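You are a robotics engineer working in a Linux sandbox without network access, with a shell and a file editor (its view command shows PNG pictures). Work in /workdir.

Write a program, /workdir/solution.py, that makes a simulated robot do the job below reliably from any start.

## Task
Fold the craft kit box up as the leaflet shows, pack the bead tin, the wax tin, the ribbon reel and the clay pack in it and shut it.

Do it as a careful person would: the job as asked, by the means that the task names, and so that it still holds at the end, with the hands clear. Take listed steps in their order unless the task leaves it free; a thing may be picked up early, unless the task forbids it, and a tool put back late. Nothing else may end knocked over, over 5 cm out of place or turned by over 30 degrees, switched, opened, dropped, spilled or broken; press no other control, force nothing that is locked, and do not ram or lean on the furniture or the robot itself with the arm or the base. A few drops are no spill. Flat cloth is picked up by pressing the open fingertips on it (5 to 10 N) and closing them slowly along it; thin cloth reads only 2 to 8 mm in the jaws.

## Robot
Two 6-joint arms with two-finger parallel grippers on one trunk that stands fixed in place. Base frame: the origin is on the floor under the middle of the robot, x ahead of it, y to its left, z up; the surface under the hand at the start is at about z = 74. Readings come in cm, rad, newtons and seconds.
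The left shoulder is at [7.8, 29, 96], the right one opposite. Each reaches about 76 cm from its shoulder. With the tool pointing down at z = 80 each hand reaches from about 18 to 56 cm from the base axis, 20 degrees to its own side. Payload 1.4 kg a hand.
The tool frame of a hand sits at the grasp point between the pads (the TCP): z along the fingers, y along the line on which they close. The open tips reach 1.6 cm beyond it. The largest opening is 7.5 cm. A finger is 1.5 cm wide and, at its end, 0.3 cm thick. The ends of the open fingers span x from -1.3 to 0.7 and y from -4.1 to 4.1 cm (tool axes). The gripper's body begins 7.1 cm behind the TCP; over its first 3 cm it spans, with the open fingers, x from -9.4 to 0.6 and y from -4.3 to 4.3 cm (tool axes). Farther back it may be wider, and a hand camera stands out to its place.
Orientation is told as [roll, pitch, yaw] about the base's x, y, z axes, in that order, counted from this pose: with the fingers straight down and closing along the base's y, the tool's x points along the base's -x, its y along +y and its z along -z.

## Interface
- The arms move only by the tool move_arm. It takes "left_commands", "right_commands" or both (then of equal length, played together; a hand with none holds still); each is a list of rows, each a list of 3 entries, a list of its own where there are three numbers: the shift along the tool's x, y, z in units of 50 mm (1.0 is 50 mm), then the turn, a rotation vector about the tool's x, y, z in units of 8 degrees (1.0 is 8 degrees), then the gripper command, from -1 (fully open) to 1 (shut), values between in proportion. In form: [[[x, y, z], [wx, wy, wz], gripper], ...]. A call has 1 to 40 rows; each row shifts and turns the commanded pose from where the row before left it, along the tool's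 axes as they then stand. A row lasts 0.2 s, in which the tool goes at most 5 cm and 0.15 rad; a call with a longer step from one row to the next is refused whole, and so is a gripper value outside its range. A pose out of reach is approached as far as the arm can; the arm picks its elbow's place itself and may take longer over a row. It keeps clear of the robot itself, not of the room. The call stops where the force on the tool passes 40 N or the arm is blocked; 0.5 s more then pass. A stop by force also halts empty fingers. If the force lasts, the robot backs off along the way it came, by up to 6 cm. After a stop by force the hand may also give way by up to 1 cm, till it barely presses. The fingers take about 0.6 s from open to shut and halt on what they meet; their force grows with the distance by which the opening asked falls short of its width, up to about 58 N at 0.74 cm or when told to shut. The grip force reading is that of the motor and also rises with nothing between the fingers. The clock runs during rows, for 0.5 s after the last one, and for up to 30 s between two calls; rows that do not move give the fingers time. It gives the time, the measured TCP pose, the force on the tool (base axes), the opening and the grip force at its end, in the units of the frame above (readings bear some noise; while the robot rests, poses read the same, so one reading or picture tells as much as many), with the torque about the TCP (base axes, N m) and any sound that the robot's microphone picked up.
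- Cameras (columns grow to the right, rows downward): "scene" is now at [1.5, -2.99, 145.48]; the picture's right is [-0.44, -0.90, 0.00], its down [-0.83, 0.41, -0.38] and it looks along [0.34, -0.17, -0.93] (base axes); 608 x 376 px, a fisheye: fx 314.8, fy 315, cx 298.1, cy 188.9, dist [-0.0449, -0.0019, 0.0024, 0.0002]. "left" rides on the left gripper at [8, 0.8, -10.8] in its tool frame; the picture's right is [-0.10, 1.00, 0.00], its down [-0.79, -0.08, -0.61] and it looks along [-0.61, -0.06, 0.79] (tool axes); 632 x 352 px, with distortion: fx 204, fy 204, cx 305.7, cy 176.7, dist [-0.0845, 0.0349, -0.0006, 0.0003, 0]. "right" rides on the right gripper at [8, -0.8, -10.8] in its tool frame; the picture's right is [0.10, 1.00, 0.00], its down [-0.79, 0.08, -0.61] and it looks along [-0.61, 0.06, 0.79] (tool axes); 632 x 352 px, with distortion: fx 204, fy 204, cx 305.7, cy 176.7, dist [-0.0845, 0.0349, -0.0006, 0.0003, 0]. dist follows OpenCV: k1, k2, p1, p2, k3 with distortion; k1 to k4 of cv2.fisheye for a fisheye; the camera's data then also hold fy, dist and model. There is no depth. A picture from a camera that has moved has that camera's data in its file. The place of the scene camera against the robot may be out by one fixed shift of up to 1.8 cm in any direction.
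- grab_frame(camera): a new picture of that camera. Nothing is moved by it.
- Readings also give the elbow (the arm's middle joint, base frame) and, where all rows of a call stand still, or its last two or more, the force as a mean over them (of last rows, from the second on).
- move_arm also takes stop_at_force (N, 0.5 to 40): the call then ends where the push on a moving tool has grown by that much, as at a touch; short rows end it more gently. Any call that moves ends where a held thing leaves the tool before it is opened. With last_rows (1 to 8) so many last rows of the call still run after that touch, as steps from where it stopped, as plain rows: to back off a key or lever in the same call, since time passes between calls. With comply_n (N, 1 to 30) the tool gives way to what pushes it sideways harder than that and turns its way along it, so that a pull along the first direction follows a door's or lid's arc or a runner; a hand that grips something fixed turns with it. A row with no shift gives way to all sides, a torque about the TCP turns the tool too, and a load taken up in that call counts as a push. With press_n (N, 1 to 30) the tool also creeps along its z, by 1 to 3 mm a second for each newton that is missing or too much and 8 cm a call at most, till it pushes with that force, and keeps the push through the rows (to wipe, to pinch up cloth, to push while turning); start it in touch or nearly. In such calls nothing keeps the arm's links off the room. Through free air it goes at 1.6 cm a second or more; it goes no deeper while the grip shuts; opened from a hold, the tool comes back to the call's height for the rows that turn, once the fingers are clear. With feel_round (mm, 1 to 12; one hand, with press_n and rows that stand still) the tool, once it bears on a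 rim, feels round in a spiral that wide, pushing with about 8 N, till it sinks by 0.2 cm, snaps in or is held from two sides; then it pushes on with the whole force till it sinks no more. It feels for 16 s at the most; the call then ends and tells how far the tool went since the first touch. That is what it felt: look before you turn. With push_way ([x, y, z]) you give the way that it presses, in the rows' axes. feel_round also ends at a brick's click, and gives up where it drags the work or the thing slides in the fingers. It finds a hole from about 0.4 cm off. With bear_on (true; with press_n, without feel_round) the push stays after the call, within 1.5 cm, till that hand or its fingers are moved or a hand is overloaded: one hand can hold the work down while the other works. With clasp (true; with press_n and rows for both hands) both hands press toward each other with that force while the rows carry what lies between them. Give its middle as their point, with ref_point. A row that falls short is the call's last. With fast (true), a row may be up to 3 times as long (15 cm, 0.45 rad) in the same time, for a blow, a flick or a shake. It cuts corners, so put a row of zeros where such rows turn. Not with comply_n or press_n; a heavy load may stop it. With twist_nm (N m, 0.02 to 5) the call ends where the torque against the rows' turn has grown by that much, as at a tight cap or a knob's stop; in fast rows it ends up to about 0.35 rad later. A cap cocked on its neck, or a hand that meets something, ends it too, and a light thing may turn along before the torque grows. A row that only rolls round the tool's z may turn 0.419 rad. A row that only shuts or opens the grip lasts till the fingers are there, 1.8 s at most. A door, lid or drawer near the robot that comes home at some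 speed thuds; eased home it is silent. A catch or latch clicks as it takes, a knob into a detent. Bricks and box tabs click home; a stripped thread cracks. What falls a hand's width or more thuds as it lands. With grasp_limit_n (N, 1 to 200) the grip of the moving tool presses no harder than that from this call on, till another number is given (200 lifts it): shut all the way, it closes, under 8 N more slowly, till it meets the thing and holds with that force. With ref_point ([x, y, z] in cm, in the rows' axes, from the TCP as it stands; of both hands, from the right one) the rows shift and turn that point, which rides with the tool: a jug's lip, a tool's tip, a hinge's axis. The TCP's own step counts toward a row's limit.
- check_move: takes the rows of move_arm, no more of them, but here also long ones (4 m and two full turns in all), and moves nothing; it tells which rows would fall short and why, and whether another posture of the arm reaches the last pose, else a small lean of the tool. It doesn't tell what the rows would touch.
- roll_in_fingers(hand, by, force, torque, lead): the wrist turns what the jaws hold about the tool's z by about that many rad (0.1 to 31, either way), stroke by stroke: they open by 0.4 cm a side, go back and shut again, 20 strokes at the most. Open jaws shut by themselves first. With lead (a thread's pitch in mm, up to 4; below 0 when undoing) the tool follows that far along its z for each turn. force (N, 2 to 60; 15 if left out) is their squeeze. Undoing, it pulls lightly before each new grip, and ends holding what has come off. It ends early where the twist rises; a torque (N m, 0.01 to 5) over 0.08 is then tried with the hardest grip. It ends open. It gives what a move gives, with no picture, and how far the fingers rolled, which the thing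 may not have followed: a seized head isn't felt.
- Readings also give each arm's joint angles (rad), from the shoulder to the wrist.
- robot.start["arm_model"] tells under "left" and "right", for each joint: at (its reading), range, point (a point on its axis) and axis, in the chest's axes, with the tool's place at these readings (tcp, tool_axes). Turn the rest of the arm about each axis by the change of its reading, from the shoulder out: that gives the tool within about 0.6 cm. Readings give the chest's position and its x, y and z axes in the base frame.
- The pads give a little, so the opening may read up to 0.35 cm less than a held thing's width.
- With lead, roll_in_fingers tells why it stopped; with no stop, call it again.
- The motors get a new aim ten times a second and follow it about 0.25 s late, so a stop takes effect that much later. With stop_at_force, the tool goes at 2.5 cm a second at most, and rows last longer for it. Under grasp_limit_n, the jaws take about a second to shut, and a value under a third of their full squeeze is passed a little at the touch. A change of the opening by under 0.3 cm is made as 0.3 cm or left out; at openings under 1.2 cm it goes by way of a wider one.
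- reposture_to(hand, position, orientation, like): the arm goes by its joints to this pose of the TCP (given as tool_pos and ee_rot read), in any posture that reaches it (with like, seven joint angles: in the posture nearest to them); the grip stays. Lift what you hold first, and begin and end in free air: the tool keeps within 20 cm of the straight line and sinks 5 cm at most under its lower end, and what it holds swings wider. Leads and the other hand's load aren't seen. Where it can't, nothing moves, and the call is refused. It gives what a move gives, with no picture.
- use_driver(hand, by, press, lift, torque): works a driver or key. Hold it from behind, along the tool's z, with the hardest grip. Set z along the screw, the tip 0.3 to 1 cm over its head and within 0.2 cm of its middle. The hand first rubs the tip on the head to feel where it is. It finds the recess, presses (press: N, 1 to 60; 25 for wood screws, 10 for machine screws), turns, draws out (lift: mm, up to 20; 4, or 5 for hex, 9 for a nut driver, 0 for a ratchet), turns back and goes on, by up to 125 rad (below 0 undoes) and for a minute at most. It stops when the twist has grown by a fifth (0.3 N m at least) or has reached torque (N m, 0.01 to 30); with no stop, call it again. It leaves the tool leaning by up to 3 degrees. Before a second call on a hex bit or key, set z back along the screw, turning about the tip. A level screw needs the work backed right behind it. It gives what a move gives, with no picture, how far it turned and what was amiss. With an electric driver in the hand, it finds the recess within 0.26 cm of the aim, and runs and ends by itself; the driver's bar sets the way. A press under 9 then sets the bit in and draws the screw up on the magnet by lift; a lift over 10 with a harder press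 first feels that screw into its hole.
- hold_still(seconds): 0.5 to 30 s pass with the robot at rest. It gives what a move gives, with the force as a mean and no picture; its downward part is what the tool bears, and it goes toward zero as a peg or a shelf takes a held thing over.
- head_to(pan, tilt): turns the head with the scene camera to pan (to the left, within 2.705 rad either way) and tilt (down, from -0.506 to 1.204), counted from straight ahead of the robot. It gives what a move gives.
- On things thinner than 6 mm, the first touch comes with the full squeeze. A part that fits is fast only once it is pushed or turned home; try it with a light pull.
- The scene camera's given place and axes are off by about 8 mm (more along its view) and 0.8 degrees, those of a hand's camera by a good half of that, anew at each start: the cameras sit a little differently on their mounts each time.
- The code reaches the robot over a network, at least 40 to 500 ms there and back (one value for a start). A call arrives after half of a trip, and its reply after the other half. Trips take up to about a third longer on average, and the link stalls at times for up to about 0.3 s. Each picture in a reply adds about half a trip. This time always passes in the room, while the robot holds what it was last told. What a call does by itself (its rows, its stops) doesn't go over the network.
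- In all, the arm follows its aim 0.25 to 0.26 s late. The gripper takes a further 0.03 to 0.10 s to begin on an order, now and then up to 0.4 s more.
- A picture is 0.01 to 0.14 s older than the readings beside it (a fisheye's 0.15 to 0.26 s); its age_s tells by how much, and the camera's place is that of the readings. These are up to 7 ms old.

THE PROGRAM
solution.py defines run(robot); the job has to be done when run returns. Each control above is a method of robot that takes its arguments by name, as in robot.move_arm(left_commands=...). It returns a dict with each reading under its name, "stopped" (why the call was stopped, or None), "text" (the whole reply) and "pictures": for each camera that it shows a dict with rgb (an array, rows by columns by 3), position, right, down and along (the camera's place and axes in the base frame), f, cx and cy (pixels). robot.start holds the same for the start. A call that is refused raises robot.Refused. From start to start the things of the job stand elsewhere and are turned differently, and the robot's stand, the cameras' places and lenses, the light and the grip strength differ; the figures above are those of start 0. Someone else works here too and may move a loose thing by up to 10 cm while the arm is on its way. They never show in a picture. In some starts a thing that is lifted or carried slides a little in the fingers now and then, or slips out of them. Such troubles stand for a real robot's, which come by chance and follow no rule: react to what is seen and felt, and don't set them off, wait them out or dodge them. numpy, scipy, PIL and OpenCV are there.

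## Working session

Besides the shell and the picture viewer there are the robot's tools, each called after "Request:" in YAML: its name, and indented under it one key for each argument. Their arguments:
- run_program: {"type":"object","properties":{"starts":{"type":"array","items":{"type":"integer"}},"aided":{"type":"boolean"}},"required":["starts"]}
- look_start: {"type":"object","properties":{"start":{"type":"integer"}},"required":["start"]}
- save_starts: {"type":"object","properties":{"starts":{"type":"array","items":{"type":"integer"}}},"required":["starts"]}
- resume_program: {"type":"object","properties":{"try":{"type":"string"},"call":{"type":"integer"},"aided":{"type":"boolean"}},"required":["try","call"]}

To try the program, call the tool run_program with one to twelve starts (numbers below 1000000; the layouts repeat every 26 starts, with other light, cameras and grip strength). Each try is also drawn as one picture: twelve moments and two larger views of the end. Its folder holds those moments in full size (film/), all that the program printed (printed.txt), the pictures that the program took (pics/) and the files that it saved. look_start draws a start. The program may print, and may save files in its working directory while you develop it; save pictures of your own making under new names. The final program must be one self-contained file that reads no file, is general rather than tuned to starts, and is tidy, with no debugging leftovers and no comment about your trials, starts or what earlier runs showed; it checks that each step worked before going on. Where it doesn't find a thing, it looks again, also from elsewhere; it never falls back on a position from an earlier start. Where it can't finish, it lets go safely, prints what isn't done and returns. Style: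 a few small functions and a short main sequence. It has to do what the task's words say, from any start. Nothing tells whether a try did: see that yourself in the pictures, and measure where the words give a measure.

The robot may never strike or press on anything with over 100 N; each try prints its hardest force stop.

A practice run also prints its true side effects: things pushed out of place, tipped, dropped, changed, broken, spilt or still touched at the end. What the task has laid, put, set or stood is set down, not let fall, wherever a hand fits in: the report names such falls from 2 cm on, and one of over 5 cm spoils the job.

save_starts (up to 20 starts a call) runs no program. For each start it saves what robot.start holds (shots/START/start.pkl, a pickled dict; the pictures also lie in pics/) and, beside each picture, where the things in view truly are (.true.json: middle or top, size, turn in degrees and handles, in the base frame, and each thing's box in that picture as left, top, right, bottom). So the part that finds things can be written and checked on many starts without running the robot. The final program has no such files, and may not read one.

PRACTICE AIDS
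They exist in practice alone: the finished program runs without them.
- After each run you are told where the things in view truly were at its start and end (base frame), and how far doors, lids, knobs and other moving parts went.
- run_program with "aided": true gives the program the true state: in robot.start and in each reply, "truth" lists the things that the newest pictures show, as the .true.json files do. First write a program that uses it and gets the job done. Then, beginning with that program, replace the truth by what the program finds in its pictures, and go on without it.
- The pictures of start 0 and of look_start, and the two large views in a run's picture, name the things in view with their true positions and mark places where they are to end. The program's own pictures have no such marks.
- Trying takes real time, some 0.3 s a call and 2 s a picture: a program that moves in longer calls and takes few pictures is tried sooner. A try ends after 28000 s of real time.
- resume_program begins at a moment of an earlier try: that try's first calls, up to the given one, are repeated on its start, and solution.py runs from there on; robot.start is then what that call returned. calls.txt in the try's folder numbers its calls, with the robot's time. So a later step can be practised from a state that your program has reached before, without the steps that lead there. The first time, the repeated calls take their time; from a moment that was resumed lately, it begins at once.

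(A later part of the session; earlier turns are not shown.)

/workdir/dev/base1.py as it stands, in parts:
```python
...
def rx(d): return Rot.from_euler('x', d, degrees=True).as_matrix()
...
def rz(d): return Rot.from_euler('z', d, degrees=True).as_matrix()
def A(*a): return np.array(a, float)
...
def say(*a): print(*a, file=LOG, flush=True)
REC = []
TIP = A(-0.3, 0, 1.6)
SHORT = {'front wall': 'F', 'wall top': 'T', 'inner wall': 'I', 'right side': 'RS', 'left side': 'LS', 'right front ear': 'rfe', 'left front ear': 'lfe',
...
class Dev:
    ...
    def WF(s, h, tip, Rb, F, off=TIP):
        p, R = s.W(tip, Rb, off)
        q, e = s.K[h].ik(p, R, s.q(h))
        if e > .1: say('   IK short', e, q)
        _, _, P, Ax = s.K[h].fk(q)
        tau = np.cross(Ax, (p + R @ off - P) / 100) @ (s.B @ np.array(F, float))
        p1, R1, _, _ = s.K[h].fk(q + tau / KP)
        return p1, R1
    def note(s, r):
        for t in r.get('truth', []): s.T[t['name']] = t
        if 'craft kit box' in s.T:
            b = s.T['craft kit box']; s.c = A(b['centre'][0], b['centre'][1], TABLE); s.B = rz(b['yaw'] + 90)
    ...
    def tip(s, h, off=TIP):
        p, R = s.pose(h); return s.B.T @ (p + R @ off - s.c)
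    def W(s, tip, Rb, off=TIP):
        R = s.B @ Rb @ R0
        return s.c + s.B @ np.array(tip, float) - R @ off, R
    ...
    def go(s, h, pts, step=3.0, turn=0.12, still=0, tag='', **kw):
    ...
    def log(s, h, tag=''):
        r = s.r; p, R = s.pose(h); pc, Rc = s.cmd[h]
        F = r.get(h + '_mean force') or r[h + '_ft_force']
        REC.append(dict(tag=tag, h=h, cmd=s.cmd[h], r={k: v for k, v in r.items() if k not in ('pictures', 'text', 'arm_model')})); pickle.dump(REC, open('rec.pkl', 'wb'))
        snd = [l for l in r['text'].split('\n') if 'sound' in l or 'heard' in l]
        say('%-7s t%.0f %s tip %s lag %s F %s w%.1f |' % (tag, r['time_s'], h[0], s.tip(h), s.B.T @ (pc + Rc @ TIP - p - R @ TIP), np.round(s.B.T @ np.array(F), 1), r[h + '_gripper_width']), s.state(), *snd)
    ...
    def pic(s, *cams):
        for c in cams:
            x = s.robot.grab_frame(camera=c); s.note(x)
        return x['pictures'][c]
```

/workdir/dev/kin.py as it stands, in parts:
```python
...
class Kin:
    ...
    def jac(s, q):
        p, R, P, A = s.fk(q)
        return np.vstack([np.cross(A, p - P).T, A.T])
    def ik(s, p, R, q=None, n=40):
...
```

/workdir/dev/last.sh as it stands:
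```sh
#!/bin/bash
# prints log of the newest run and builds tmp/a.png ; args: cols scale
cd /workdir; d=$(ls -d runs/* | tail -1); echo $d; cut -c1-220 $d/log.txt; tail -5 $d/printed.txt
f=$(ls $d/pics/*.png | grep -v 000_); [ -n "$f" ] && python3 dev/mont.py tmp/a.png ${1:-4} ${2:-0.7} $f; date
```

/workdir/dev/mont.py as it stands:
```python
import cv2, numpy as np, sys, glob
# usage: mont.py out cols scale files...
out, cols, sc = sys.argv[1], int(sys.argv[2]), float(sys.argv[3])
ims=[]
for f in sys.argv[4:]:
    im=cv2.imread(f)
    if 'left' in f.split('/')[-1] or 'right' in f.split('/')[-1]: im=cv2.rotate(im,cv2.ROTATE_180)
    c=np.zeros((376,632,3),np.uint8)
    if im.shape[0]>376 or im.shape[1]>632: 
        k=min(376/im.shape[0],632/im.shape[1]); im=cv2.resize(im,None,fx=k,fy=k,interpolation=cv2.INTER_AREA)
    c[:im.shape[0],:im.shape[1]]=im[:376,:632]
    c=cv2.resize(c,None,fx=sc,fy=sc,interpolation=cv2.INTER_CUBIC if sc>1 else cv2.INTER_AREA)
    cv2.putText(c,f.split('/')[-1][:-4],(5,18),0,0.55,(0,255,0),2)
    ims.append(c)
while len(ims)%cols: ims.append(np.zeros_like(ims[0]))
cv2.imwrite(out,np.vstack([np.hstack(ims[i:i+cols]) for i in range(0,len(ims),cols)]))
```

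```bash
/workdir/dev/last.sh
```

```text
runs/009_start0
        t4 l tip [-0.85  5.22  7.96] lag [ 0.85 -0.22  0.04] F [-1.9 -1.1 -0.4] w0.0 | box 37.7 16.8 74.1 y-8 t0 
hold    t7 l tip [-0.02  5.49 -0.06] lag [-0.88  1.2  -2.76] F [ 0.1 -0.2 12.4] w0.0 | box 37.7 16.8 74.1 y-8 t0 
--- tilt 12 w 3 Fh 6
        t9 r tip [ -1.47 -15.72   6.25] lag [0.47 1.19 0.06] F [-1.2  0.3  0.1] w3.0 | box 37.7 16.8 74.1 y-8 t0 
table   t12 r tip [ -1.03 -14.95   0.35] lag [-0.65 -0.91 -2.31] F [ 0.6 -1.   8.8] w3.0 | box 37.7 16.8 74.1 y-8 t0 
push    t18 r tip [ -0.77 -11.08   0.65] lag [0.53 3.89 0.8 ] F [-1.5 -7.6  2.1] w3.1 | box 37.7 16.8 74.1 y-8 t0 
up0     t20 r tip [ -0.75 -11.17   0.67] lag [0.54 3.88 1.03] F [-1.1 -7.3  1.6] w3.1 | box 37.7 16.9 74.1 y-8 t0 
up1     t21 r tip [ -0.75 -11.16   0.68] lag [0.53 3.86 1.27] F [ 0.3 -7.3  0.7] w3.1 | box 37.7 16.9 74.1 y-8 t0 
up2     t23 r tip [ -0.75 -11.16   0.7 ] lag [0.53 3.86 1.5 ] F [-1.1 -5.6  0. ] w3.1 | box 37.7 16.9 74.1 y-8 t0 
up3     t24 r tip [ -0.73 -11.16   0.74] lag [0.52 3.87 1.71] F [-0.6 -6.7  0.5] w3.1 | box 37.7 16.9 74.1 y-8 t0 
up4     t26 r tip [ -0.73 -11.16   0.76] lag [0.52 3.87 1.94] F [-0.5 -4.9 -0.8] w3.1 | box 37.7 16.9 74.1 y-8 t0 
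up5     t27 r tip [ -0.74 -11.16   0.78] lag [0.52 3.87 2.17] F [-0.1 -5.6 -0.3] w3.1 | box 37.7 16.9 74.1 y-8 t0 
up6     t28 r tip [ -0.72 -11.14   0.82] lag [0.5  3.85 2.38] F [-0.1 -5.5 -0.9] w3.1 | box 37.7 16.9 74.1 y-8 t0 RS1
up7     t30 r tip [ -0.72 -11.13   0.85] lag [0.5  3.84 2.6 ] F [-0.  -5.5 -1.4] w3.1 | box 37.7 16.9 74.1 y-8 t0 RS1
up8     t31 r tip [ -0.73 -11.13   0.92] lag [0.51 3.84 2.78] F [ 0.3 -5.5 -1.1] w3.1 | box 37.7 16.9 74.1 y-8 t0 RS1
up9     t32 r tip [ -0.74 -11.11   1.01] lag [0.52 3.82 2.94] F [ 1.8 -3.5 -2.3] w3.1 | box 37.7 16.9 74.1 y-8 t0 RS2
up10    t34 r tip [ -0.73 -11.11   1.03] lag [0.51 3.81 3.17] F [ 0.8 -4.7 -2. ] w3.1 | box 37.7 16.9 74.1 y-8 t0 RS2
up11    t35 r tip [ -0.75 -11.12   1.11] lag [0.54 3.83 3.34] F [ 0.1 -3.7 -1.1] w3.1 | box 37.7 16.9 74.1 y-8 t0 RS3
back    t38 r tip [ -1.31 -15.38   1.58] lag [ 0.31 -0.15  0.73] F [ 1.2  1.3 -0.8] w3.0 | box 37.7 16.9 74.1 y-8 t0 RS1
--- tilt 12 w 0 Fh 6
        t39 r tip [ -1.57 -15.83   5.28] lag [ 0.57 -0.17  0.72] F [ 0.9  0.8 -0.4] w0.0 | box 37.7 16.9 74.1 y-8 t0 RS1
table   t42 r tip [ -1.45 -16.32   0.08] lag [-0.32 -1.25 -2.33] F [-0.4 -0.9  8.7] w0.0 | box 37.7 16.9 74.1 y-8 t0 RS1
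push    t48 r tip [ -1.05 -12.82   0.28] lag [0.85 3.95 0.75] F [-1.  -6.9  3.3] w0.0 | box 37.7 16.9 74.1 y-8 t0 RS0
up0     t50 r tip [ -1.05 -12.82   0.31] lag [0.85 3.94 0.98] F [-0.7 -6.8  2.5] w0.0 | box 37.7 16.9 74.1 y-8 t0 RS0
up1     t51 r tip [ -1.04 -12.8    0.32] lag [0.84 3.93 1.22] F [-0.1 -6.4  1.7] w0.0 | box 37.7 16.9 74.1 y-8 t0 RS0
up2     t52 r tip [ -1.04 -12.8    0.33] lag [0.84 3.93 1.46] F [ 0.2 -5.8  0. ] w0.0 | box 37.7 16.9 74.1 y-8 t0 RS0
up3     t54 r tip [ -1.04 -12.9    0.34] lag [0.85 3.92 1.7 ] F [ 0.1 -5.7 -0.4] w0.0 | box 37.7 17.0 74.1 y-8 t0 RS0
up4     t55 r tip [ -1.03 -12.89   0.36] lag [0.84 3.92 1.93] F [-0.9 -5.6 -0.1] w0.0 | box 37.7 17.0 74.1 y-8 t0 RS0
up5     t57 r tip [ -1.03 -12.88   0.38] lag [0.84 3.91 2.16] F [ 0.2 -4.5 -0.4] w0.0 | box 37.7 17.0 74.1 y-8 t0 RS1
up6     t58 r tip [ -1.03 -12.86   0.42] lag [0.84 3.89 2.37] F [-0.3 -5.7 -0.7] w0.0 | box 37.7 17.0 74.1 y-8 t0 RS1
up7     t59 r tip [ -1.04 -12.87   0.49] lag [0.85 3.9  2.54] F [-0.1 -5.1 -2.2] w0.0 | box 37.7 17.0 74.1 y-8 t0 RS2
up8     t61 r tip [ -1.04 -12.87   0.52] lag [0.86 3.9  2.76] F [ 1.5 -5.4 -1.8] w0.0 | box 37.7 17.0 74.1 y-8 t0 RS2
up9     t62 r tip [ -1.03 -12.85   0.57] lag [0.84 3.88 2.96] F [ 1.  -4.2 -1.2] w0.0 | box 37.7 17.0 74.1 y-8 t0 RS2
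up10    t63 r tip [ -1.03 -12.85   0.61] lag [0.84 3.88 3.17] F [ 0.7 -4.2 -1.1] w0.0 | box 37.7 17.0 74.1 y-8 t0 RS2
up11    t65 r tip [ -1.03 -12.84   0.72] lag [0.84 3.87 3.31] F [ 1.  -3.2 -1.9] w0.0 | box 37.7 17.0 74.1 y-8 t0 RS3
back    t67 r tip [ -1.58 -16.82   1.2 ] lag [ 0.58 -0.18  0.8 ] F [ 1.   1.2 -0.8] w0.0 | box 37.7 17.0 74.1 y-8 t0 RS1
--- tilt 25 w 3 Fh 6
        t68 r tip [ -1.1  -14.92   6.17] lag [0.1  0.28 0.47] F [ 0.5  1.9 -0.3] w3.0 | box 37.7 17.0 74.1 y-8 t0 RS1
table   t72 r tip [ -1.73 -15.23   0.75] lag [-0.35 -1.42 -2.77] F [-0.2 -1.7  9.9] w3.0 | box 37.7 17.0 74.1 y-8 t0 RS1
push    t78 r tip [ -1.04 -11.37   1.11] lag [0.62 2.94 0.9 ] F [-1.2 -6.7  2.8] w3.0 | box 37.7 17.0 74.1 y-8 t0 RS1
up0     t80 r tip [ -1.04 -11.36   1.13] lag [0.62 2.93 1.13] F [-0.2 -6.9  1.3] w3.0 | box 37.7 17.0 74.1 y-8 t0 RS1
up1     t81 r tip [ -1.03 -11.36   1.14] lag [0.61 2.93 1.37] F [-0.5 -5.7  0.4] w3.0 | box 37.7 17.0 74.1 y-8 t0 RS1
up2     t82 r tip [ -1.03 -11.36   1.16] lag [0.61 2.93 1.6 ] F [-0.  -6.4  0.4] w3.0 | box 37.7 17.0 74.1 y-8 t0 RS1
up3     t84 r tip [ -1.06 -11.34   1.19] lag [0.65 2.91 1.82] F [-0.2 -4.8 -0.9] w3.0 | box 37.7 17.0 74.1 y-8 t0 RS1
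up4     t85 r tip [ -1.07 -11.33   1.22] lag [0.65 2.9  2.04] F [ 0.3 -4.8 -1.3] w3.0 | box 37.7 17.0 74.1 y-8 t0 RS1
up5     t86 r tip [ -1.07 -11.32   1.23] lag [0.65 2.89 2.28] F [-0.3 -4.3 -1.4] w3.0 | box 37.7 17.0 74.1 y-8 t0 RS1
up6     t88 r tip [ -1.05 -11.33   1.26] lag [0.63 2.9  2.5 ] F [-0.1 -5.2 -1. ] w3.0 | box 37.7 17.0 74.1 y-8 t0 RS1
up7     t89 r tip [ -1.04 -11.32   1.3 ] lag [0.62 2.89 2.71] F [ 1.2 -2.8 -1. ] w3.0 | box 37.7 17.0 74.1 y-8 t0 RS1
up8     t90 r tip [ -1.04 -11.31   1.32] lag [0.62 2.88 2.94] F [ 1.7 -2.  -1.9] w3.0 | box 37.7 17.0 74.1 y-8 t0 RS1
up9     t92 r tip [ -1.06 -11.32   1.49] lag [0.64 2.89 3.02] F [ 1.7 -2.5 -2.2] w3.0 | box 37.7 17.0 74.1 y-8 t0 RS3
up10    t93 r tip [ -1.02 -11.31   1.56] lag [0.6  2.89 3.2 ] F [ 0.6 -3.  -2.1] w3.0 | box 37.7 17.0 74.1 y-8 t0 RS4
up11    t94 r tip [-1.15 -9.77  3.29] lag [0.73 1.34 1.72] F [-0.2  0.3 -1. ] w3.0 | box 37.7 17.0 74.1 y-8 t0 RS1
back    t97 r tip [ -1.78 -15.54   2.1 ] lag [ 0.78 -0.1   0.54] F [ 1.1  0.6 -0.9] w3.0 | box 37.7 17.0 74.1 y-8 t0 RS1
up0     t98 r tip [ -1.91 -15.68   2.23] lag [0.91 0.14 0.9 ] F [ 0.3  0.2 -1. ] w3.0 | box 37.7 17.0 74.1 y-8 t0 RS1
up1     t100 r tip [ -2.06 -15.8    2.56] lag [1.06 0.36 1.08] F [ 0.4  1.  -0.2] w3.0 | box 37.7 17.0 74.1 y-8 t0 RS1
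up2     t101 r tip [ -2.17 -15.9    2.83] lag [1.17 0.56 1.3 ] F [ 0.3  0.  -1.7] w3.0 | box 37.7 17.0 74.1 y-8 t0 RS1
up3     t102 r tip [ -2.13 -15.8    3.45] lag [1.13 0.55 1.18] F [-0.2 -0.2 -0.3] w3.0 | box 37.7 17.0 74.1 y-8 t0 RS1
up4     t104 r tip [ -2.02 -15.71   3.97] lag [1.02 0.57 1.16] F [-0.4 -0.3 -0.2] w3.0 | box 37.7 17.0 74.1 y-8 t0 RS1
back    t106 r tip [ -1.41 -15.63   3.52] lag [ 0.41 -0.37 -1.02] F [0.3 0.5 0.6] w0.0 | box 37.7 17.0 74.1 y-8 t0 RS1
wait    t111 r tip [ -1.42 -15.67   3.44] lag [ 0.42 -0.33 -0.94] F [0.1 0.3 0.4] w0.0 | box 37.7 17.0 74.1 y-8 t0 RS1
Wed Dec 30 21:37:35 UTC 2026
```

```bash
cd /workdir/dev; python3 - <<'EOF'
s=open('base1.py').read()
s=s.replace("        snd = [l","""        REC.append(dict(tag=tag, h=h, cmd=s.cmd[h], r={k: v for k, v in r.items() if k not in ('pictures', 'text', 'arm_model')})); pickle.dump(REC, open('rec.pkl', 'wb'))
        snd = [l""")
s=s.replace("TIP = A(","REC = []\nTIP = A(",1)
open('base1.py','w').write(s)
EOF
cat > e8.py <<'EOF'
def run(robot):
    D = Dev(robot)
    robot.head_to(pan=0.25, tilt=1.1)
    L, R = 'left', 'right'
    RS = lambda: D.T['craft kit box right side']['now']
    HL = rx(-20)
    D.go(L, [D.W([0, 5, 8], HL) + (1,)])
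    D.go(L, [D.W([0, 5, 1], HL), D.WF(L, [0, 5, .3], HL, [0, 0, -25])], step=1.5, tag='hold', still=2)
    u = -1
    for tilt, w, Fh in [(15, 0, 12), (15, 3, 12)]:
        say('--- tilt', tilt, 'w', w, 'Fh', Fh)
        OR = rx(tilt); off = A(-.3, -w / 2, 1.6)
        D.go(R, [D.W([u, -16, 6], OR, off) + (1 - 2 * w / 7.5,)])
        D.go(R, [D.W([u, -15.5, 1.5], OR, off), D.WF(R, [u, -15.5, 0], OR, [0, 0, -8], off)], step=1, still=2, tag='table')
        D.go(R, [D.WF(R, [u, -13.2, 0], OR, [0, 2, -6], off), D.WF(R, [u, -13.0, 0], OR, [0, Fh, -4], off)], step=.6, still=2, tag='push')
        for up in [-2, 0, 2, 4, 6, 8, 10, 12]:
            D.go(R, [D.WF(R, D.tip(R, off), OR, [0, Fh, up], off)], step=.3, still=2, tag='up%d' % up)
            if RS() > 15 or D.tip(R, off)[1] > -11.5: break
        D.pic('right')
        if RS() > 5: break
        D.go(R, [D.W([u, -17, 2], OR, off)], step=2, still=2, tag='back')
    OR = rx(25)
    D.go(R, [D.W([u, -16, 2.5], OR) + (1,)], step=1, still=2, tag='back')
    D.r = robot.hold_still(seconds=4); D.note(D.r); D.log(R, 'wait')
    if RS() < 5: return
    D.go(R, [D.W([u, -15, -.6], OR), D.W([u, -12, -.6], OR), D.W([u, -10.5, 2.5], OR)], step=1, still=2, tag='under')
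    D.pic('scene', 'right')
    for v in [-9, -8, -7, -6, -5, -4]:
        D.go(R, [D.W([u, -12, 1.5], OR), D.W([u, v, 1.5], OR)], step=1, still=4, tag='in')
        if v in (-8, -5): D.pic('right')
        D.go(R, [D.W([u, -14, 3], OR)], step=1, still=3, tag='out')
    for i in range(3):
        D.r = robot.hold_still(seconds=10); D.note(D.r); D.log(R, 'wait')
    D.pic('scene', 'right')
EOF
cat base1.py e8.py > ../solution.py
```

```text
(no output)
```

Request:
run_program:
  starts: [0]
  aided: true

```text
start 0: the program ran to its end; ended at 66 s after 21 calls; force stops 0; side effects: kit box is still touched; picture: runs/010_start0/film.png
truly, at the start (base frame, cm): craft kit box middle [37.7, 16.8, 74.1], turned -98.0 degrees; bead tin middle [58.1, -12.1, 75.3], turned 171.0 degrees; craft kit box inside top [37.9, 16.8, 74.3], turned -98.0 degrees; wax tin middle [48.6, -10.6, 75.3], turned 171.0 degrees; ribbon reel middle [56.5, -21.6, 75.3], turned 171.0 degrees; clay pack middle [47.0, -20.1, 75.3], turned 171.0 degrees; craft kit box front wall middle [27.7, 18.3, 74.1], turned to -0.0 degrees (shut 90.0, open 0.0); craft kit box wall top middle [25.0, 18.6, 74.1], turned to -0.0 degrees (shut 90.0, open 0.0); craft kit box right front ear middle [26.0, 7.3, 74.1], turned to -0.0 degrees (shut 90.0, open 0.0); craft kit box inner wall middle [22.3, 19.0, 74.1], turned to -0.0 degrees (shut 90.0, open 0.0); craft kit box right side middle [36.2, 5.9, 74.1], turned to 0.0 degrees (shut 90.0, open 0.0); supplies tray middle [52.6, -16.1, 74.5], turned 171.0 degrees; craft kit box left front ear middle [29.1, 29.2, 74.1], turned to -0.0 degrees (shut 90.0, open 0.0); craft kit box left side middle [39.3, 27.8, 74.1], turned to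 0.0 degrees (shut 90.0, open 0.0); craft kit box back wall middle [47.7, 15.4, 74.1], turned to -0.0 degrees (shut 90.0, open 0.0); craft kit box right back ear middle [46.1, 4.5, 74.1], turned to 0.0 degrees (shut 90.0, open 0.0)
truly, at the end (base frame, cm): craft kit box middle [38.3, 19.5, 74.1], turned -98.0 degrees; bead tin middle [58.1, -12.1, 75.3], turned 171.0 degrees; craft kit box inside top [38.5, 19.5, 74.3], turned -98.0 degrees; wax tin middle [48.6, -10.6, 75.3], turned 171.0 degrees; ribbon reel middle [56.5, -21.6, 75.3], turned 171.0 degrees; clay pack middle [47.0, -20.1, 75.3], turned 171.0 degrees; craft kit box right side middle [36.7, 8.6, 74.2], turned to 0.7 degrees (shut 90.0, open 0.0); craft kit box left side middle [39.9, 30.5, 74.2], turned to 0.1 degrees (shut 90.0, open 0.0); craft kit box front wall middle [28.3, 21.0, 74.2], turned to 0.0 degrees (shut 90.0, open 0.0); craft kit box right front ear middle [26.5, 10.1, 74.2], turned to 0.0 degrees (shut 90.0, open 0.0); craft kit box back wall middle [48.3, 18.1, 74.1], turned to 0.0 degrees (shut 90.0, open 0.0); craft kit box left front ear middle [29.8, 32.0, 74.2], turned to 0.0 degrees (shut 90.0, open 0.0); craft kit box left back ear middle [49.8, 29.0, 74.2], turned to 0.1 degrees (shut 90.0, open 0.0); craft kit box right back ear middle [46.6, 7.2, 74.2], turned to 0.0 degrees (shut 90.0, open 0.0); craft kit box wall top middle [25.6, 21.4, 74.2], turned to -0.0 degrees (shut 90.0, open 0.0); craft kit box inner wall middle [22.9, 21.8, 74.2], turned to -0.0 degrees (shut 90.0, open 0.0)
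truly, parts that move: craft kit box front wall turns from 90 (shut) to 0 (open) degrees: -0 at the start, -0 to -0 on the way, 0 at the end; craft kit box wall top turns from 90 (shut) to 0 (open) degrees: -0 at the start, -0 to -0 on the way, -0 at the end; craft kit box right front ear turns from 90 (shut) to 0 (open) degrees: -0 at the start, -0 to -0 on the way, 0 at the end; craft kit box inner wall turns from 90 (shut) to 0 (open) degrees: -0 at the start, -0 to -0 on the way, -0 at the end; craft kit box right side turns from 90 (shut) to 0 (open) degrees: 0 at the start, 0 to 4.1 on the way, 0.7 at the end; craft kit box left front ear turns from 90 (shut) to 0 (open) degrees: -0 at the start, -0 to -0 on the way, 0 at the end; craft kit box left side turns from 90 (shut) to 0 (open) degrees: 0 at the start, 0 to 0.1 on the way, 0.1 at the end; craft kit box back wall turns from 90 (shut) to 0 (open) degrees: -0 at the start, -0 to -0 on the way, 0 at the end
```

```bash
/workdir/dev/last.sh
```

```text
runs/010_start0
        t4 l tip [-0.82  5.24  7.94] lag [ 0.82 -0.24  0.06] F [-1.9 -1.2 -0.1] w0.0 | box 37.7 16.8 74.1 y-8 t0 
hold    t7 l tip [-0.04  5.6  -0.18] lag [-1.44  2.06 -4.27] F [ 0.7 -0.2 21.3] w0.0 | box 37.7 16.8 74.1 y-8 t0 
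--- tilt 15 w 0 Fh 12
        t10 r tip [ -0.65 -16.16   6.64] lag [-0.35  0.16 -0.64] F [-1.3  0.3  0.8] w0.0 | box 37.7 16.8 74.1 y-8 t0 
table   t13 r tip [ -1.19 -16.58   0.09] lag [-0.68 -1.18 -2.4 ] F [ 0.5 -1.3  9.9] w0.0 | box 37.7 16.8 74.1 y-8 t0 
push    t18 r tip [ -0.91 -12.73   0.35] lag [1.16 6.7  2.66] F [ -1.9 -12.1   3. ] w0.0 | box 37.7 16.9 74.1 y-8 t0 
up-2    t21 r tip [ -0.88 -12.68   0.37] lag [1.28 7.49 3.81] F [ -2.  -12.5   0.7] w0.0 | box 37.7 16.9 74.1 y-8 t0 
up0     t23 r tip [ -0.85 -12.6    0.44] lag [1.4  7.97 4.6 ] F [ -1.9 -12.3  -0.3] w0.0 | box 37.7 16.9 74.1 y-8 t0 
up2     t24 r tip [ -0.9  -12.56   0.79] lag [1.48 8.35 5.19] F [ -2.1 -13.2  -1. ] w0.0 | box 37.8 17.0 74.1 y-8 t0 RS4
   STOP stopped in row 7 (right hand): the arm was blocked (hand on something outside); the commanded pose is now the measured one
up4     t27 r tip [ -0.92 -12.98   0.74] lag [ 0.  0. -0.] F [ -0.9 -12.7  -1.2] w0.0 | box 37.8 17.1 74.1 y-8 t0 RS1
up6     t36 r tip [ 0.47 -4.62  5.97] lag [0.32 1.01 2.01] F [-0.  -0.1 -0.8] w0.0 | box 37.8 17.1 74.1 y-8 t0 RS1
back    t39 r tip [ -1.21 -16.32   1.34] lag [ 0.21 -0.68  0.66] F [ 1.3  1.4 -0.7] w0.0 | box 37.8 17.1 74.1 y-8 t0 RS1
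--- tilt 15 w 3 Fh 12
        t40 r tip [ -0.76 -14.13   5.79] lag [-0.24 -0.42  0.6 ] F [-0.2 -0.9  0.2] w3.0 | box 37.8 17.1 74.1 y-8 t0 RS1
table   t44 r tip [ -1.04 -14.62   0.49] lag [-0.73 -1.46 -2.46] F [-0.  -1.8 10. ] w3.0 | box 37.8 17.1 74.1 y-8 t0 RS1
push    t49 r tip [ 0.05 -7.21  3.64] lag [-0.07  0.45 -0.02] F [-0.8 -1.4  0.3] w3.0 | box 38.3 19.6 74.1 y-8 t0 RS1
up-2    t56 r tip [0.77 0.85 8.56] lag [-0.24 -0.27 -1.34] F [-1.5 -2.9  0.1] w3.0 | box 38.3 19.6 74.1 y-8 t0 RS1
back    t60 r tip [ -1.49 -15.31   1.49] lag [ 0.49 -0.24  0.9 ] F [ 1.2  1.4 -0.4] w3.0 | box 38.3 19.6 74.1 y-8 t0 RS1
back    t61 r tip [ -1.19 -15.9    1.53] lag [ 0.18 -0.    0.97] F [ 1.2  1.2 -0.7] w0.0 | box 38.3 19.5 74.1 y-8 t0 RS1
wait    t66 r tip [ -1.19 -15.91   1.56] lag [0.17 0.   0.94] F [ 1.1  1.2 -0.6] w0.0 | box 38.3 19.5 74.1 y-8 t0 RS1
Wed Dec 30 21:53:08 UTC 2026
```

```bash
cd /workdir/dev; cat > fit1.py <<'EOF'
from kin import *
import sys
d = pickle.load(open('/workdir/shots/0/start.pkl', 'rb'))
K = {h: Kin(d['arm_model'][h]) for h in ['left', 'right']}
for e in pickle.load(open(sys.argv[1], 'rb')):
    h = e['h']; r = e['r']; q = np.array(r[h + '_joint angles'])[[0, 1, 3, 4, 5, 6]]
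    qc, err = K[h].ik(*e['cmd'], q)
    J = K[h].jac(q); J[:3] /= 100
    W = np.r_[r.get(h + '_mean force') or r[h + '_ft_force'], r[h + '_moment']]
    tau = -J.T @ W
    print('%-6s' % e['tag'], h[0], 'dq', np.round(np.degrees(qc - q), 1), 'tau', tau, 'k', np.round(tau / (qc - q + 1e-9)), 'M', W[3:], round(err, 2), q)
EOF
python3 fit1.py ../runs/010_start0/rec.pkl
```

```text
       l dq [-0.1  0.4 -0.8 -0.8 -1.5 -1.3] tau [-0.42 -0.29 -0.72 -0.46  0.14 -0.06] k [197. -39.  49.  35.  -5.   3.] M [0.02 0.02 0.01] 0.01 [ 0.07  0.53  1.79  0.87  1.25 -0.05]
hold   l dq [-0.1  5.2  2.4 -6.1  6.2 -1.8] tau [-0.04  6.75  3.19 -0.82  1.13 -0.29] k [17. 75. 77.  8. 10.  9.] M [-0.08 -0.07  0.02] 0.0 [ 0.07  0.71  1.86  0.59  1.26 -0.08]
       r dq [ 0.   0.8  0.6 -1.1 -0.9  1. ] tau [-0.53  0.18 -0.08 -0.18  0.27 -0.02] k [-2224.    13.    -8.     9.   -16.    -1.] M [-0.01  0.06  0.02] 0.01 [0.68 0.62 1.68 0.64 1.41 0.82]
table  r dq [ 0.3  2.8  1.1 -1.2  1.7  0.1] tau [ 0.46  3.71  1.8  -0.04  0.31 -0.02] k [ 85.  76.  96.   2.  10. -12.] M [-0.05 -0.05  0.01] 0.0 [0.68 0.77 1.73 0.49 1.41 0.84]
push   r dq [  1.6   0.5  -2.5 -11.4  -6.1   2.7] tau [ 2.16 -0.95 -3.43 -2.47 -0.8   0.47] k [  79. -101.   78.   12.    7.   10.] M [-0.14 -0.01 -0.02] 0.01 [0.74 0.82 1.62 0.47 1.41 0.88]
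up-2   r dq [  1.8  -0.3  -3.  -11.8  -6.7   3.1] tau [ 2.16 -2.   -4.09 -2.64 -0.92  0.55] k [ 69. 334.  79.  13.   8.  10.] M [-0.14  0.02  0.03] 0.01 [0.74 0.82 1.61 0.49 1.41 0.88]
up0    r dq [  1.8  -0.9  -3.5 -11.9  -7.4   3.2] tau [ 2.15 -2.31 -4.17 -2.56 -0.99  0.58] k [ 68. 155.  69.  12.   8.  10.] M [-0.12 -0.02  0.05] 0.02 [0.74 0.82 1.61 0.49 1.41 0.88]
up2    r dq [  1.9  -1.4  -3.2 -13.   -8.    3.4] tau [ 2.35 -2.74 -4.61 -2.77 -1.13  0.57] k [ 72. 112.  82.  12.   8.  10.] M [-0.15 -0.04 -0.02] 0.0 [0.74 0.82 1.59 0.51 1.41 0.88]
up4    r dq [-0.  -0.   0.1 -0.   0.1 -0.1] tau [ 2.68 -2.56 -4.18 -2.45 -1.15  0.56] k [-5422. 34098. -2701.  5733. -1156.  -392.] M [-0.02  0.    0.  ] 0.0 [0.73 0.82 1.59 0.53 1.41 0.88]
up6    r dq [ 0.1 -1.5 -0.9 -0.5 -0.9  0.4] tau [ 0.01 -0.41 -0.28 -0.11 -0.06  0.01] k [ 6. 16. 18. 13.  3.  2.] M [-0.02  0.02  0.  ] 0.0 [0.77 0.79 1.54 0.29 1.26 0.94]
back   r dq [-0.4 -1.4  0.3  1.5  1.  -1. ] tau [ 0.14  0.1   0.6   0.45 -0.05 -0.09] k [-22.  -4. 108.  17.  -3.   5.] M [ 0.03  0.   -0.04] 0.01 [0.68 0.73 1.75 0.46 1.37 0.84]
       r dq [ 0.2 -0.6 -0.8  2.8  1.   0.7] tau [ 0.14 -0.03 -0.23 -0.18 -0.06  0.06] k [39.  3. 16. -4. -3.  5.] M [ 0.   -0.01  0.02] 0.02 [0.7  0.68 1.62 0.61 1.38 0.85]
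table  r dq [ 0.1  2.7  1.  -0.6  1.6 -0.1] tau [ 0.46  3.69  1.56 -0.26  0.29 -0.07] k [202.  78.  89.  24.  11.  45.] M [-0.14 -0.01 -0.05] 0.0 [0.71 0.8  1.65 0.51 1.41 0.87]
push   r dq [-0.   0.8 -0.7 -0.4 -1.2  0.2] tau [-0.07 -0.18 -0.51 -0.36 -0.02  0.09] k [478. -14.  40.  56.   1.  24.] M [-0.09 -0.03  0.02] 0.01 [0.79 0.85 1.51 0.32 1.33 0.95]
up-2   r dq [-0.1  2.1 -1.8  1.7 -0.2  0.2] tau [-0.1  -0.28 -0.76 -0.62  0.1   0.12] k [ 76.  -8.  24. -20. -28.  39.] M [ 0.03 -0.03  0.01] 0.0 [0.86 1.02 1.   0.58 1.32 1.02]
back   r dq [-0.4 -1.4  0.2  0.7  0.7 -0.9] tau [ 0.12  0.16  0.56  0.39  0.03 -0.08] k [-16.  -6. 148.  33.   2.   6.] M [ 0.04  0.07 -0.01] 0.01 [0.74 0.81 1.57 0.56 1.39 0.9 ]
back   r dq [-0.6 -1.2 -0.   0.7 -1.3 -1.1] tau [ 0.2   0.02  0.48  0.33 -0.16 -0.05] k [ -19.   -1. -946.   27.    7.    3.] M [-0.05 -0.02 -0.03] 0.01 [0.69 0.73 1.79 0.3  1.3  0.88]
wait   r dq [-0.6 -1.2 -0.   0.7 -1.3 -1. ] tau [ 0.14  0.06  0.48  0.31 -0.1  -0.07] k [ -13.   -3. -816.   26.    5.    4.] M [-0.03  0.01 -0.03] 0.01 [0.69 0.73 1.79 0.3  1.3  0.88]
```

```bash
cd /workdir/dev; cat > e9.py <<'EOF'
def run(robot):
    D = Dev(robot)
    robot.head_to(pan=0.25, tilt=1.1)
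    L, R = 'left', 'right'
    RS = lambda: D.T['craft kit box right side']['now']
    HL = rx(-20)
    D.go(L, [D.W([0, 5, 8], HL) + (1,)])
    D.go(L, [D.W([0, 5, 1], HL), D.WF(L, [0, 5, .3], HL, [0, 0, -20])], step=1.5, tag='hold', still=2)
    u = -1
    for tilt, w, Fh in [(12, 0, 7), (12, 3, 7)]:
        say('--- tilt', tilt, 'w', w, 'Fh', Fh)
        OR = rx(tilt); off = A(-.3, -w / 2, 1.6)
        D.go(R, [D.W([u, -16, 6], OR, off) + (1 - 2 * w / 7.5,)])
        D.go(R, [D.W([u, -15.5, 1.5], OR, off), D.WF(R, [u, -15.5, 0], OR, [0, 0, -8], off)], step=1, still=2, tag='table')
        D.go(R, [D.WF(R, [u, -13.2, 0], OR, [0, 2, -6], off), D.WF(R, [u, -13.0, 0], OR, [0, Fh, -4], off)], step=.6, still=2, tag='push')
        t0 = D.tip(R, off)
        for a in [0, 5, 10, 15, 20, 30, 40, 50]:
            t = np.radians(a); f = Fh if a < 35 else 4
            D.go(R, [D.WF(R, t0 + 4.8 * A(0, 1 - np.cos(t), np.sin(t)), OR, [0, f * np.cos(t), 4 - f * np.sin(t)], off)], step=.3, still=2, tag='arc%d' % a)
            if a > 10 and RS() < 3: break
        D.pic('right')
        if RS() > 5: break
        D.go(R, [D.W([u, -17, 2], OR, off)], step=2, still=2, tag='back')
    OR = rx(25)
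    D.go(R, [D.W([u, -16, 2.5], OR) + (1,)], step=1, still=2, tag='back')
    D.r = robot.hold_still(seconds=4); D.note(D.r); D.log(R, 'wait')
    if RS() < 5: return
    D.go(R, [D.W([u, -15, -.6], OR), D.W([u, -12, -.6], OR), D.W([u, -10.5, 2.5], OR)], step=1, still=2, tag='under')
    D.pic('scene', 'right')
    for v in [-9, -8, -7, -6, -5, -4]:
        D.go(R, [D.W([u, -12, 1.5], OR), D.W([u, v, 1.5], OR)], step=1, still=4, tag='in')
        if v in (-8, -5): D.pic('right')
        D.go(R, [D.W([u, -14, 3], OR)], step=1, still=3, tag='out')
    for i in range(3):
        D.r = robot.hold_still(seconds=10); D.note(D.r); D.log(R, 'wait')
    D.pic('scene', 'right')
EOF
cat base1.py e9.py > ../solution.py
```

```text
(no output)
```

Request:
run_program:
  starts: [0]
  aided: true

```text
start 0: the program ran to its end; ended at 56 s after 25 calls; force stops 0; side effects: kit box is still touched; picture: runs/011_start0/film.png
truly, at the start (base frame, cm): craft kit box middle [37.7, 16.8, 74.1], turned -98.0 degrees; bead tin middle [58.1, -12.1, 75.3], turned 171.0 degrees; craft kit box inside top [37.9, 16.8, 74.3], turned -98.0 degrees; wax tin middle [48.6, -10.6, 75.3], turned 171.0 degrees; ribbon reel middle [56.5, -21.6, 75.3], turned 171.0 degrees; clay pack middle [47.0, -20.1, 75.3], turned 171.0 degrees; craft kit box front wall middle [27.7, 18.3, 74.1], turned to -0.0 degrees (shut 90.0, open 0.0); craft kit box wall top middle [25.0, 18.6, 74.1], turned to -0.0 degrees (shut 90.0, open 0.0); craft kit box right front ear middle [26.0, 7.3, 74.1], turned to -0.0 degrees (shut 90.0, open 0.0); craft kit box inner wall middle [22.3, 19.0, 74.1], turned to -0.0 degrees (shut 90.0, open 0.0); craft kit box right side middle [36.2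, 5.9, 74.1], turned to 0.0 degrees (shut 90.0, open 0.0); supplies tray middle [52.6, -16.1, 74.5], turned 171.0 degrees; craft kit box left front ear middle [29.1, 29.2, 74.1], turned to -0.0 degrees (shut 90.0, open 0.0); craft kit box left side middle [39.3, 27.8, 74.1], turned to 0.0 degrees (shut 90.0, open 0.0); craft kit box back wall middle [47.7, 15.4, 74.1], turned to -0.0 degrees (shut 90.0, open 0.0); craft kit box right back ear middle [46.1, 4.5, 74.1], turned to 0.0 degrees (shut 90.0, open 0.0)
truly, at the end (base frame, cm): craft kit box middle [37.7, 17.0, 74.1], turned -98.0 degrees; bead tin middle [58.1, -12.1, 75.3], turned 171.0 degrees; craft kit box inside top [37.9, 17.0, 74.3], turned -98.0 degrees; wax tin middle [48.6, -10.6, 75.3], turned 171.0 degrees; ribbon reel middle [56.5, -21.6, 75.3], turned 171.0 degrees; clay pack middle [47.0, -20.1, 75.3], turned 171.0 degrees; craft kit box left side middle [39.3, 27.9, 74.2], turned to 0.0 degrees (shut 90.0, open 0.0); craft kit box right side middle [36.2, 6.0, 74.1], turned to -0.0 degrees (shut 90.0, open 0.0); craft kit box right front ear middle [26.1, 7.4, 74.2], turned to 0.0 degrees (shut 90.0, open 0.0); craft kit box left front ear middle [29.1, 29.3, 74.2], turned to 0.0 degrees (shut 90.0, open 0.0); craft kit box front wall middle [27.8, 18.4, 74.2], turned to 0.0 degrees (shut 90.0, open 0.0); craft kit box left back ear middle [49.2, 26.6, 74.2], turned to 0.0 degrees (shut 90.0, open 0.0); craft kit box back wall middle [47.7, 15.6, 74.1], turned to 0.0 degrees (shut 90.0, open 0.0); craft kit box right back ear middle [46.2, 4.7, 74.2], turned to 0.0 degrees (shut 90.0, open 0.0); craft kit box wall top middle [25.1, 18.7, 74.2], turned to -0.0 degrees (shut 90.0, open 0.0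); craft kit box inner wall middle [22.4, 19.1, 74.2], turned to -0.0 degrees (shut 90.0, open 0.0)
truly, parts that move: craft kit box front wall turns from 90 (shut) to 0 (open) degrees: -0 at the start, -0 to -0 on the way, 0 at the end; craft kit box wall top turns from 90 (shut) to 0 (open) degrees: -0 at the start, -0 to -0 on the way, -0 at the end; craft kit box right front ear turns from 90 (shut) to 0 (open) degrees: -0 at the start, -0 to -0 on the way, 0 at the end; craft kit box inner wall turns from 90 (shut) to 0 (open) degrees: -0 at the start, -0 to -0 on the way, -0 at the end; craft kit box right side turns from 90 (shut) to 0 (open) degrees: 0 at the start, 0 to 10.8 on the way, -0 at the end; craft kit box left front ear turns from 90 (shut) to 0 (open) degrees: -0 at the start, -0 to -0 on the way, 0 at the end; craft kit box left side turns from 90 (shut) to 0 (open) degrees: 0 at the start, 0 to 0 on the way, 0 at the end; craft kit box back wall turns from 90 (shut) to 0 (open) degrees: -0 at the start, -0 to -0 on the way, 0 at the end
```

```bash
/workdir/dev/last.sh
```

```text
runs/011_start0
        t4 l tip [-0.85  5.22  7.96] lag [ 0.85 -0.22  0.04] F [-1.9 -1.1 -0.4] w0.0 | box 37.7 16.8 74.1 y-8 t0 
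hold    t7 l tip [ 0.01  5.49 -0.11] lag [-1.16  1.63 -3.44] F [ 0.7 -0.  17.1] w0.0 | box 37.7 16.8 74.1 y-8 t0 
--- tilt 12 w 0 Fh 7
        t9 r tip [ -0.9  -16.6    6.46] lag [-0.1   0.6  -0.46] F [0.1 1.5 0.6] w0.0 | box 37.7 16.8 74.1 y-8 t0 
table   t12 r tip [ -1.09 -16.48   0.06] lag [-0.69 -1.09 -2.3 ] F [ 0.6 -1.   9.5] w0.0 | box 37.7 16.8 74.1 y-8 t0 
push    t17 r tip [ -0.74 -12.88   0.27] lag [0.49 3.75 0.58] F [-1.1 -7.2  3.1] w0.0 | box 37.7 16.9 74.1 y-8 t0 
arc0    t21 r tip [ -0.66 -12.75   0.76] lag [1.16 5.78 3.34] F [-1.4 -8.2 -0.9] w0.0 | box 37.7 16.9 74.1 y-8 t0 RS5
arc5    t22 r tip [ -0.65 -12.75   0.79] lag [1.09 5.62 3.47] F [-0.9 -7.4 -0.9] w0.0 | box 37.7 16.9 74.1 y-8 t0 RS5
arc10   t23 r tip [ -0.68 -12.73   0.83] lag [1.06 5.44 3.57] F [-0.6 -7.1 -1.8] w0.0 | box 37.7 16.9 74.1 y-8 t0 RS5
arc15   t25 r tip [-0.03 -8.63  2.85] lag [0.33 1.18 1.68] F [-0.3 -3.3 -1.1] w0.0 | box 37.7 16.9 74.1 y-8 t0 RS0
back    t27 r tip [ -1.28 -16.92   1.25] lag [ 0.28 -0.08  0.75] F [ 1.2  0.9 -0.8] w0.0 | box 37.7 16.9 74.1 y-8 t0 RS0
--- tilt 12 w 3 Fh 7
        t28 r tip [ -0.91 -14.55   5.46] lag [-0.09  0.02  0.85] F [-0.5  0.2 -0.6] w3.0 | box 37.7 16.9 74.1 y-8 t0 RS0
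table   t32 r tip [ -1.21 -14.9    0.34] lag [-0.47 -0.96 -2.3 ] F [-0.6 -1.4  8.1] w3.0 | box 37.7 16.9 74.1 y-8 t0 RS0
push    t36 r tip [ -0.96 -11.11   0.64] lag [0.65 3.77 0.61] F [-1.5 -7.2  3.5] w3.0 | box 37.7 16.9 74.1 y-8 t0 
arc0    t40 r tip [ -0.88 -10.98   1.2 ] lag [1.06 5.75 3.33] F [-1.4 -8.5 -1.2] w3.1 | box 37.7 16.9 74.1 y-8 t0 RS6
arc5    t41 r tip [ -0.87 -10.97   1.25] lag [1.01 5.6  3.44] F [-1.5 -8.4 -1.5] w3.1 | box 37.7 16.9 74.1 y-8 t0 RS6
arc10   t42 r tip [ -0.85 -11.04   1.48] lag [0.95 5.43 3.35] F [-1.2 -7.4 -1.7] w3.1 | box 37.7 17.0 74.1 y-8 t0 RS9
arc15   t44 r tip [ -0.85 -11.03   1.5 ] lag [0.87 5.38 3.46] F [-0.8 -7.6 -2.4] w3.1 | box 37.7 17.0 74.1 y-8 t0 RS9
arc20   t45 r tip [ -0.84 -10.99   1.63] lag [0.78 5.2  3.43] F [-0.8 -7.4 -2.7] w3.1 | box 37.7 17.0 74.1 y-8 t0 RS11
arc30   t47 r tip [-0.53 -7.09  3.67] lag [0.33 1.05 1.5 ] F [-0.2 -0.6 -0.5] w3.0 | box 37.7 17.0 74.1 y-8 t0 
back    t49 r tip [ -1.64 -15.66   1.43] lag [0.64 0.13 0.88] F [ 0.9  1.1 -0.2] w3.0 | box 37.7 17.0 74.1 y-8 t0 
back    t51 r tip [ -1.21 -16.39   1.65] lag [0.21 0.39 0.85] F [ 1.2  1.  -0.9] w0.0 | box 37.7 17.0 74.1 y-8 t0 
wait    t56 r tip [ -1.21 -16.38   1.67] lag [0.21 0.38 0.83] F [ 1.1  1.1 -0.6] w0.0 | box 37.7 17.0 74.1 y-8 t0 
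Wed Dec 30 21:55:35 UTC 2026
```

```bash
cd /workdir/dev; cat > e10.py <<'EOF'
def run(robot):
    D = Dev(robot)
    robot.head_to(pan=0.25, tilt=1.1)
    L, R = 'left', 'right'
    RS = lambda: D.T['craft kit box right side']['now']
    E = lambda: D.T['craft kit box right front ear']['now']
    HL = rx(-20) @ rz(-90)
    D.go(L, [D.W([-1, 3, 8], HL) + (-1,)])
    D.go(L, [D.W([-1, 3, 1], HL), D.WF(L, [-1, 3, .3], HL, [0, 0, -20])], step=1.5, tag='hold', still=2)
    u = -11.3; tilt, w, Fh = 12, 3, 6
    OR = rx(tilt); off = A(-.3, -w / 2, 1.6)
    D.go(R, [D.W([u, -16, 6], OR, off) + (1 - 2 * w / 7.5,)])
    D.go(R, [D.W([u, -15.5, 1.5], OR, off), D.WF(R, [u, -15.5, 0], OR, [0, 0, -8], off)], step=1, still=2, tag='table')
    D.go(R, [D.WF(R, [u, -13.2, 0], OR, [0, 2, -6], off), D.WF(R, [u, -13.0, 0], OR, [0, Fh, -4], off)], step=.6, still=2, tag='push')
    D.pic('right')
    t0 = D.tip(R, off)
    for z in [0, .5, 1, 1.5, 2, 2.5, 3]:
        D.go(R, [D.WF(R, t0 + A(z * z / 8, z * z / 30, z), OR, [0, Fh, 4], off)], step=.3, still=2, tag='z%.1f' % z)
        if D.tip(R, off)[1] > t0[1] + 2.5: break
    D.pic('right')
    OR = rx(40)
    D.go(R, [D.W([u, -16, 2.5], OR, off)], step=1, still=2, tag='back')
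    D.r = robot.hold_still(seconds=4); D.note(D.r); D.log(R, 'wait')
    D.pic('right', 'scene')
    if E() < 5: return
    D.go(R, [D.W([u, -15, -.6], OR, off), D.W([u, -12, -.6], OR, off)], step=1, still=2, tag='under')
    D.pic('right')
    for u in [-10, -9, -8, -7, -6, -4]:
        D.go(R, [D.W([u, -12, -.4], OR, off)], step=.5, still=2, tag='slide')
        if u in (-8, -4): D.pic('right')
EOF
cat base1.py e10.py > ../solution.py
```

```text
(no output)
```

Request:
run_program:
  starts: [0]
  aided: true

```text
start 0: the program ran to its end; ended at 35 s after 13 calls; force stops 0; side effects: kit box is still touched; picture: runs/012_start0/film.png
truly, at the start (base frame, cm): craft kit box middle [37.7, 16.8, 74.1], turned -98.0 degrees; bead tin middle [58.1, -12.1, 75.3], turned 171.0 degrees; craft kit box inside top [37.9, 16.8, 74.3], turned -98.0 degrees; wax tin middle [48.6, -10.6, 75.3], turned 171.0 degrees; ribbon reel middle [56.5, -21.6, 75.3], turned 171.0 degrees; clay pack middle [47.0, -20.1, 75.3], turned 171.0 degrees; craft kit box front wall middle [27.7, 18.3, 74.1], turned to -0.0 degrees (shut 90.0, open 0.0); craft kit box wall top middle [25.0, 18.6, 74.1], turned to -0.0 degrees (shut 90.0, open 0.0); craft kit box right front ear middle [26.0, 7.3, 74.1], turned to -0.0 degrees (shut 90.0, open 0.0); craft kit box inner wall middle [22.3, 19.0, 74.1], turned to -0.0 degrees (shut 90.0, open 0.0); craft kit box right side middle [36.2, 5.9, 74.1], turned to 0.0 degrees (shut 90.0, open 0.0); supplies tray middle [52.6, -16.1, 74.5], turned 171.0 degrees; craft kit box left front ear middle [29.1, 29.2, 74.1], turned to -0.0 degrees (shut 90.0, open 0.0); craft kit box left side middle [39.3, 27.8, 74.1], turned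 to 0.0 degrees (shut 90.0, open 0.0); craft kit box back wall middle [47.7, 15.4, 74.1], turned to -0.0 degrees (shut 90.0, open 0.0); craft kit box right back ear middle [46.1, 4.5, 74.1], turned to 0.0 degrees (shut 90.0, open 0.0)
truly, at the end (base frame, cm): craft kit box middle [37.8, 16.8, 74.1], turned -98.0 degrees; bead tin middle [58.1, -12.1, 75.3], turned 171.0 degrees; craft kit box inside top [37.9, 16.8, 74.3], turned -98.0 degrees; wax tin middle [48.6, -10.6, 75.3], turned 171.0 degrees; ribbon reel middle [56.5, -21.6, 75.3], turned 171.0 degrees; clay pack middle [47.0, -20.1, 75.3], turned 171.0 degrees; craft kit box right front ear middle [26.1, 7.3, 74.2], turned to -0.0 degrees (shut 90.0, open 0.0); craft kit box left side middle [39.3, 27.8, 74.1], turned to 0.0 degrees (shut 90.0, open 0.0); craft kit box front wall middle [27.8, 18.3, 74.2], turned to -0.0 degrees (shut 90.0, open 0.0); craft kit box left front ear middle [29.2, 29.2, 74.2], turned to -0.0 degrees (shut 90.0, open 0.0); craft kit box wall top middle [25.1, 18.6, 74.2], turned to -0.0 degrees (shut 90.0, open 0.0); craft kit box back wall middle [47.7, 15.4, 74.1], turned to 0.0 degrees (shut 90.0, open 0.0); craft kit box right side middle [36.2, 5.9, 74.2], turned to 0.0 degrees (shut 90.0, open 0.0); craft kit box left back ear middle [49.2, 26.4, 74.1], turned to 0.0 degrees (shut 90.0, open 0.0); craft kit box inner wall middle [22.4, 19.0, 74.2], turned to -0.0 degrees (shut 90.0, open 0.0); craft kit box right back ear middle [46.1, 4.5, 74.1], turned to 0.0 degrees (shut 90.0, open 0.0)
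truly, parts that move: craft kit box front wall turns from 90 (shut) to 0 (open) degrees: -0 at the start, -0 to -0 on the way, -0 at the end; craft kit box wall top turns from 90 (shut) to 0 (open) degrees: -0 at the start, -0 to -0 on the way, -0 at the end; craft kit box right front ear turns from 90 (shut) to 0 (open) degrees: -0 at the start, -0 to -0 on the way, -0 at the end; craft kit box inner wall turns from 90 (shut) to 0 (open) degrees: -0 at the start, -0 to -0 on the way, -0 at the end; craft kit box right side turns from 90 (shut) to 0 (open) degrees: 0 at the start, 0 to 0 on the way, 0 at the end; craft kit box left front ear turns from 90 (shut) to 0 (open) degrees: -0 at the start, -0 to -0 on the way, -0 at the end; craft kit box left side turns from 90 (shut) to 0 (open) degrees: 0 at the start, 0 to 0 on the way, 0 at the end; craft kit box back wall turns from 90 (shut) to 0 (open) degrees: -0 at the start, -0 to -0 on the way, 0 at the end
```

```bash
/workdir/dev/last.sh 3 0.8
```

```text
runs/012_start0
        t5 l tip [-0.98  3.2   8.68] lag [-0.02 -0.2  -0.68] F [-0.7 -1.1  0.4] w7.5 | box 37.7 16.8 74.1 y-8 t0 
hold    t8 l tip [-1.61  3.27  0.55] lag [-3.33  1.01 -3.17] F [-3.2 -0.4 22. ] w7.5 | box 37.7 16.8 74.1 y-8 t0 
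        t11 r tip [-11.19 -14.78   6.95] lag [-0.11  0.25 -0.64] F [0.  1.9 0.7] w3.0 | box 37.7 16.8 74.1 y-8 t0 
table   t13 r tip [-11.22 -14.48   1.14] lag [-0.41 -1.59 -2.7 ] F [-0.5  0.  -0.4] w3.0 | box 37.7 16.8 74.1 y-8 t0 
push    t18 r tip [-10.11  -7.55   3.28] lag [-0.31 -0.13 -1.94] F [-0.5 -1.2 -0.1] w3.0 | box 37.7 16.8 74.1 y-8 t0 
z0.0    t25 r tip [-9.13 -3.38  7.92] lag [-0.14  1.47 -1.05] F [-0.8 -3.6 -2. ] w3.0 | box 37.7 16.8 74.1 y-8 t0 
back    t29 r tip [-11.33 -14.09   4.43] lag [ 0.03 -0.76 -0.97] F [ 0.4  0.9 -1. ] w3.0 | box 37.7 16.8 74.1 y-8 t0 
wait    t34 r tip [-11.42 -14.13   4.45] lag [ 0.02 -0.74 -0.99] F [ 0.5  1.1 -0.7] w3.0 | box 37.8 16.8 74.1 y-8 t0 
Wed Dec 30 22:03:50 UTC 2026
```

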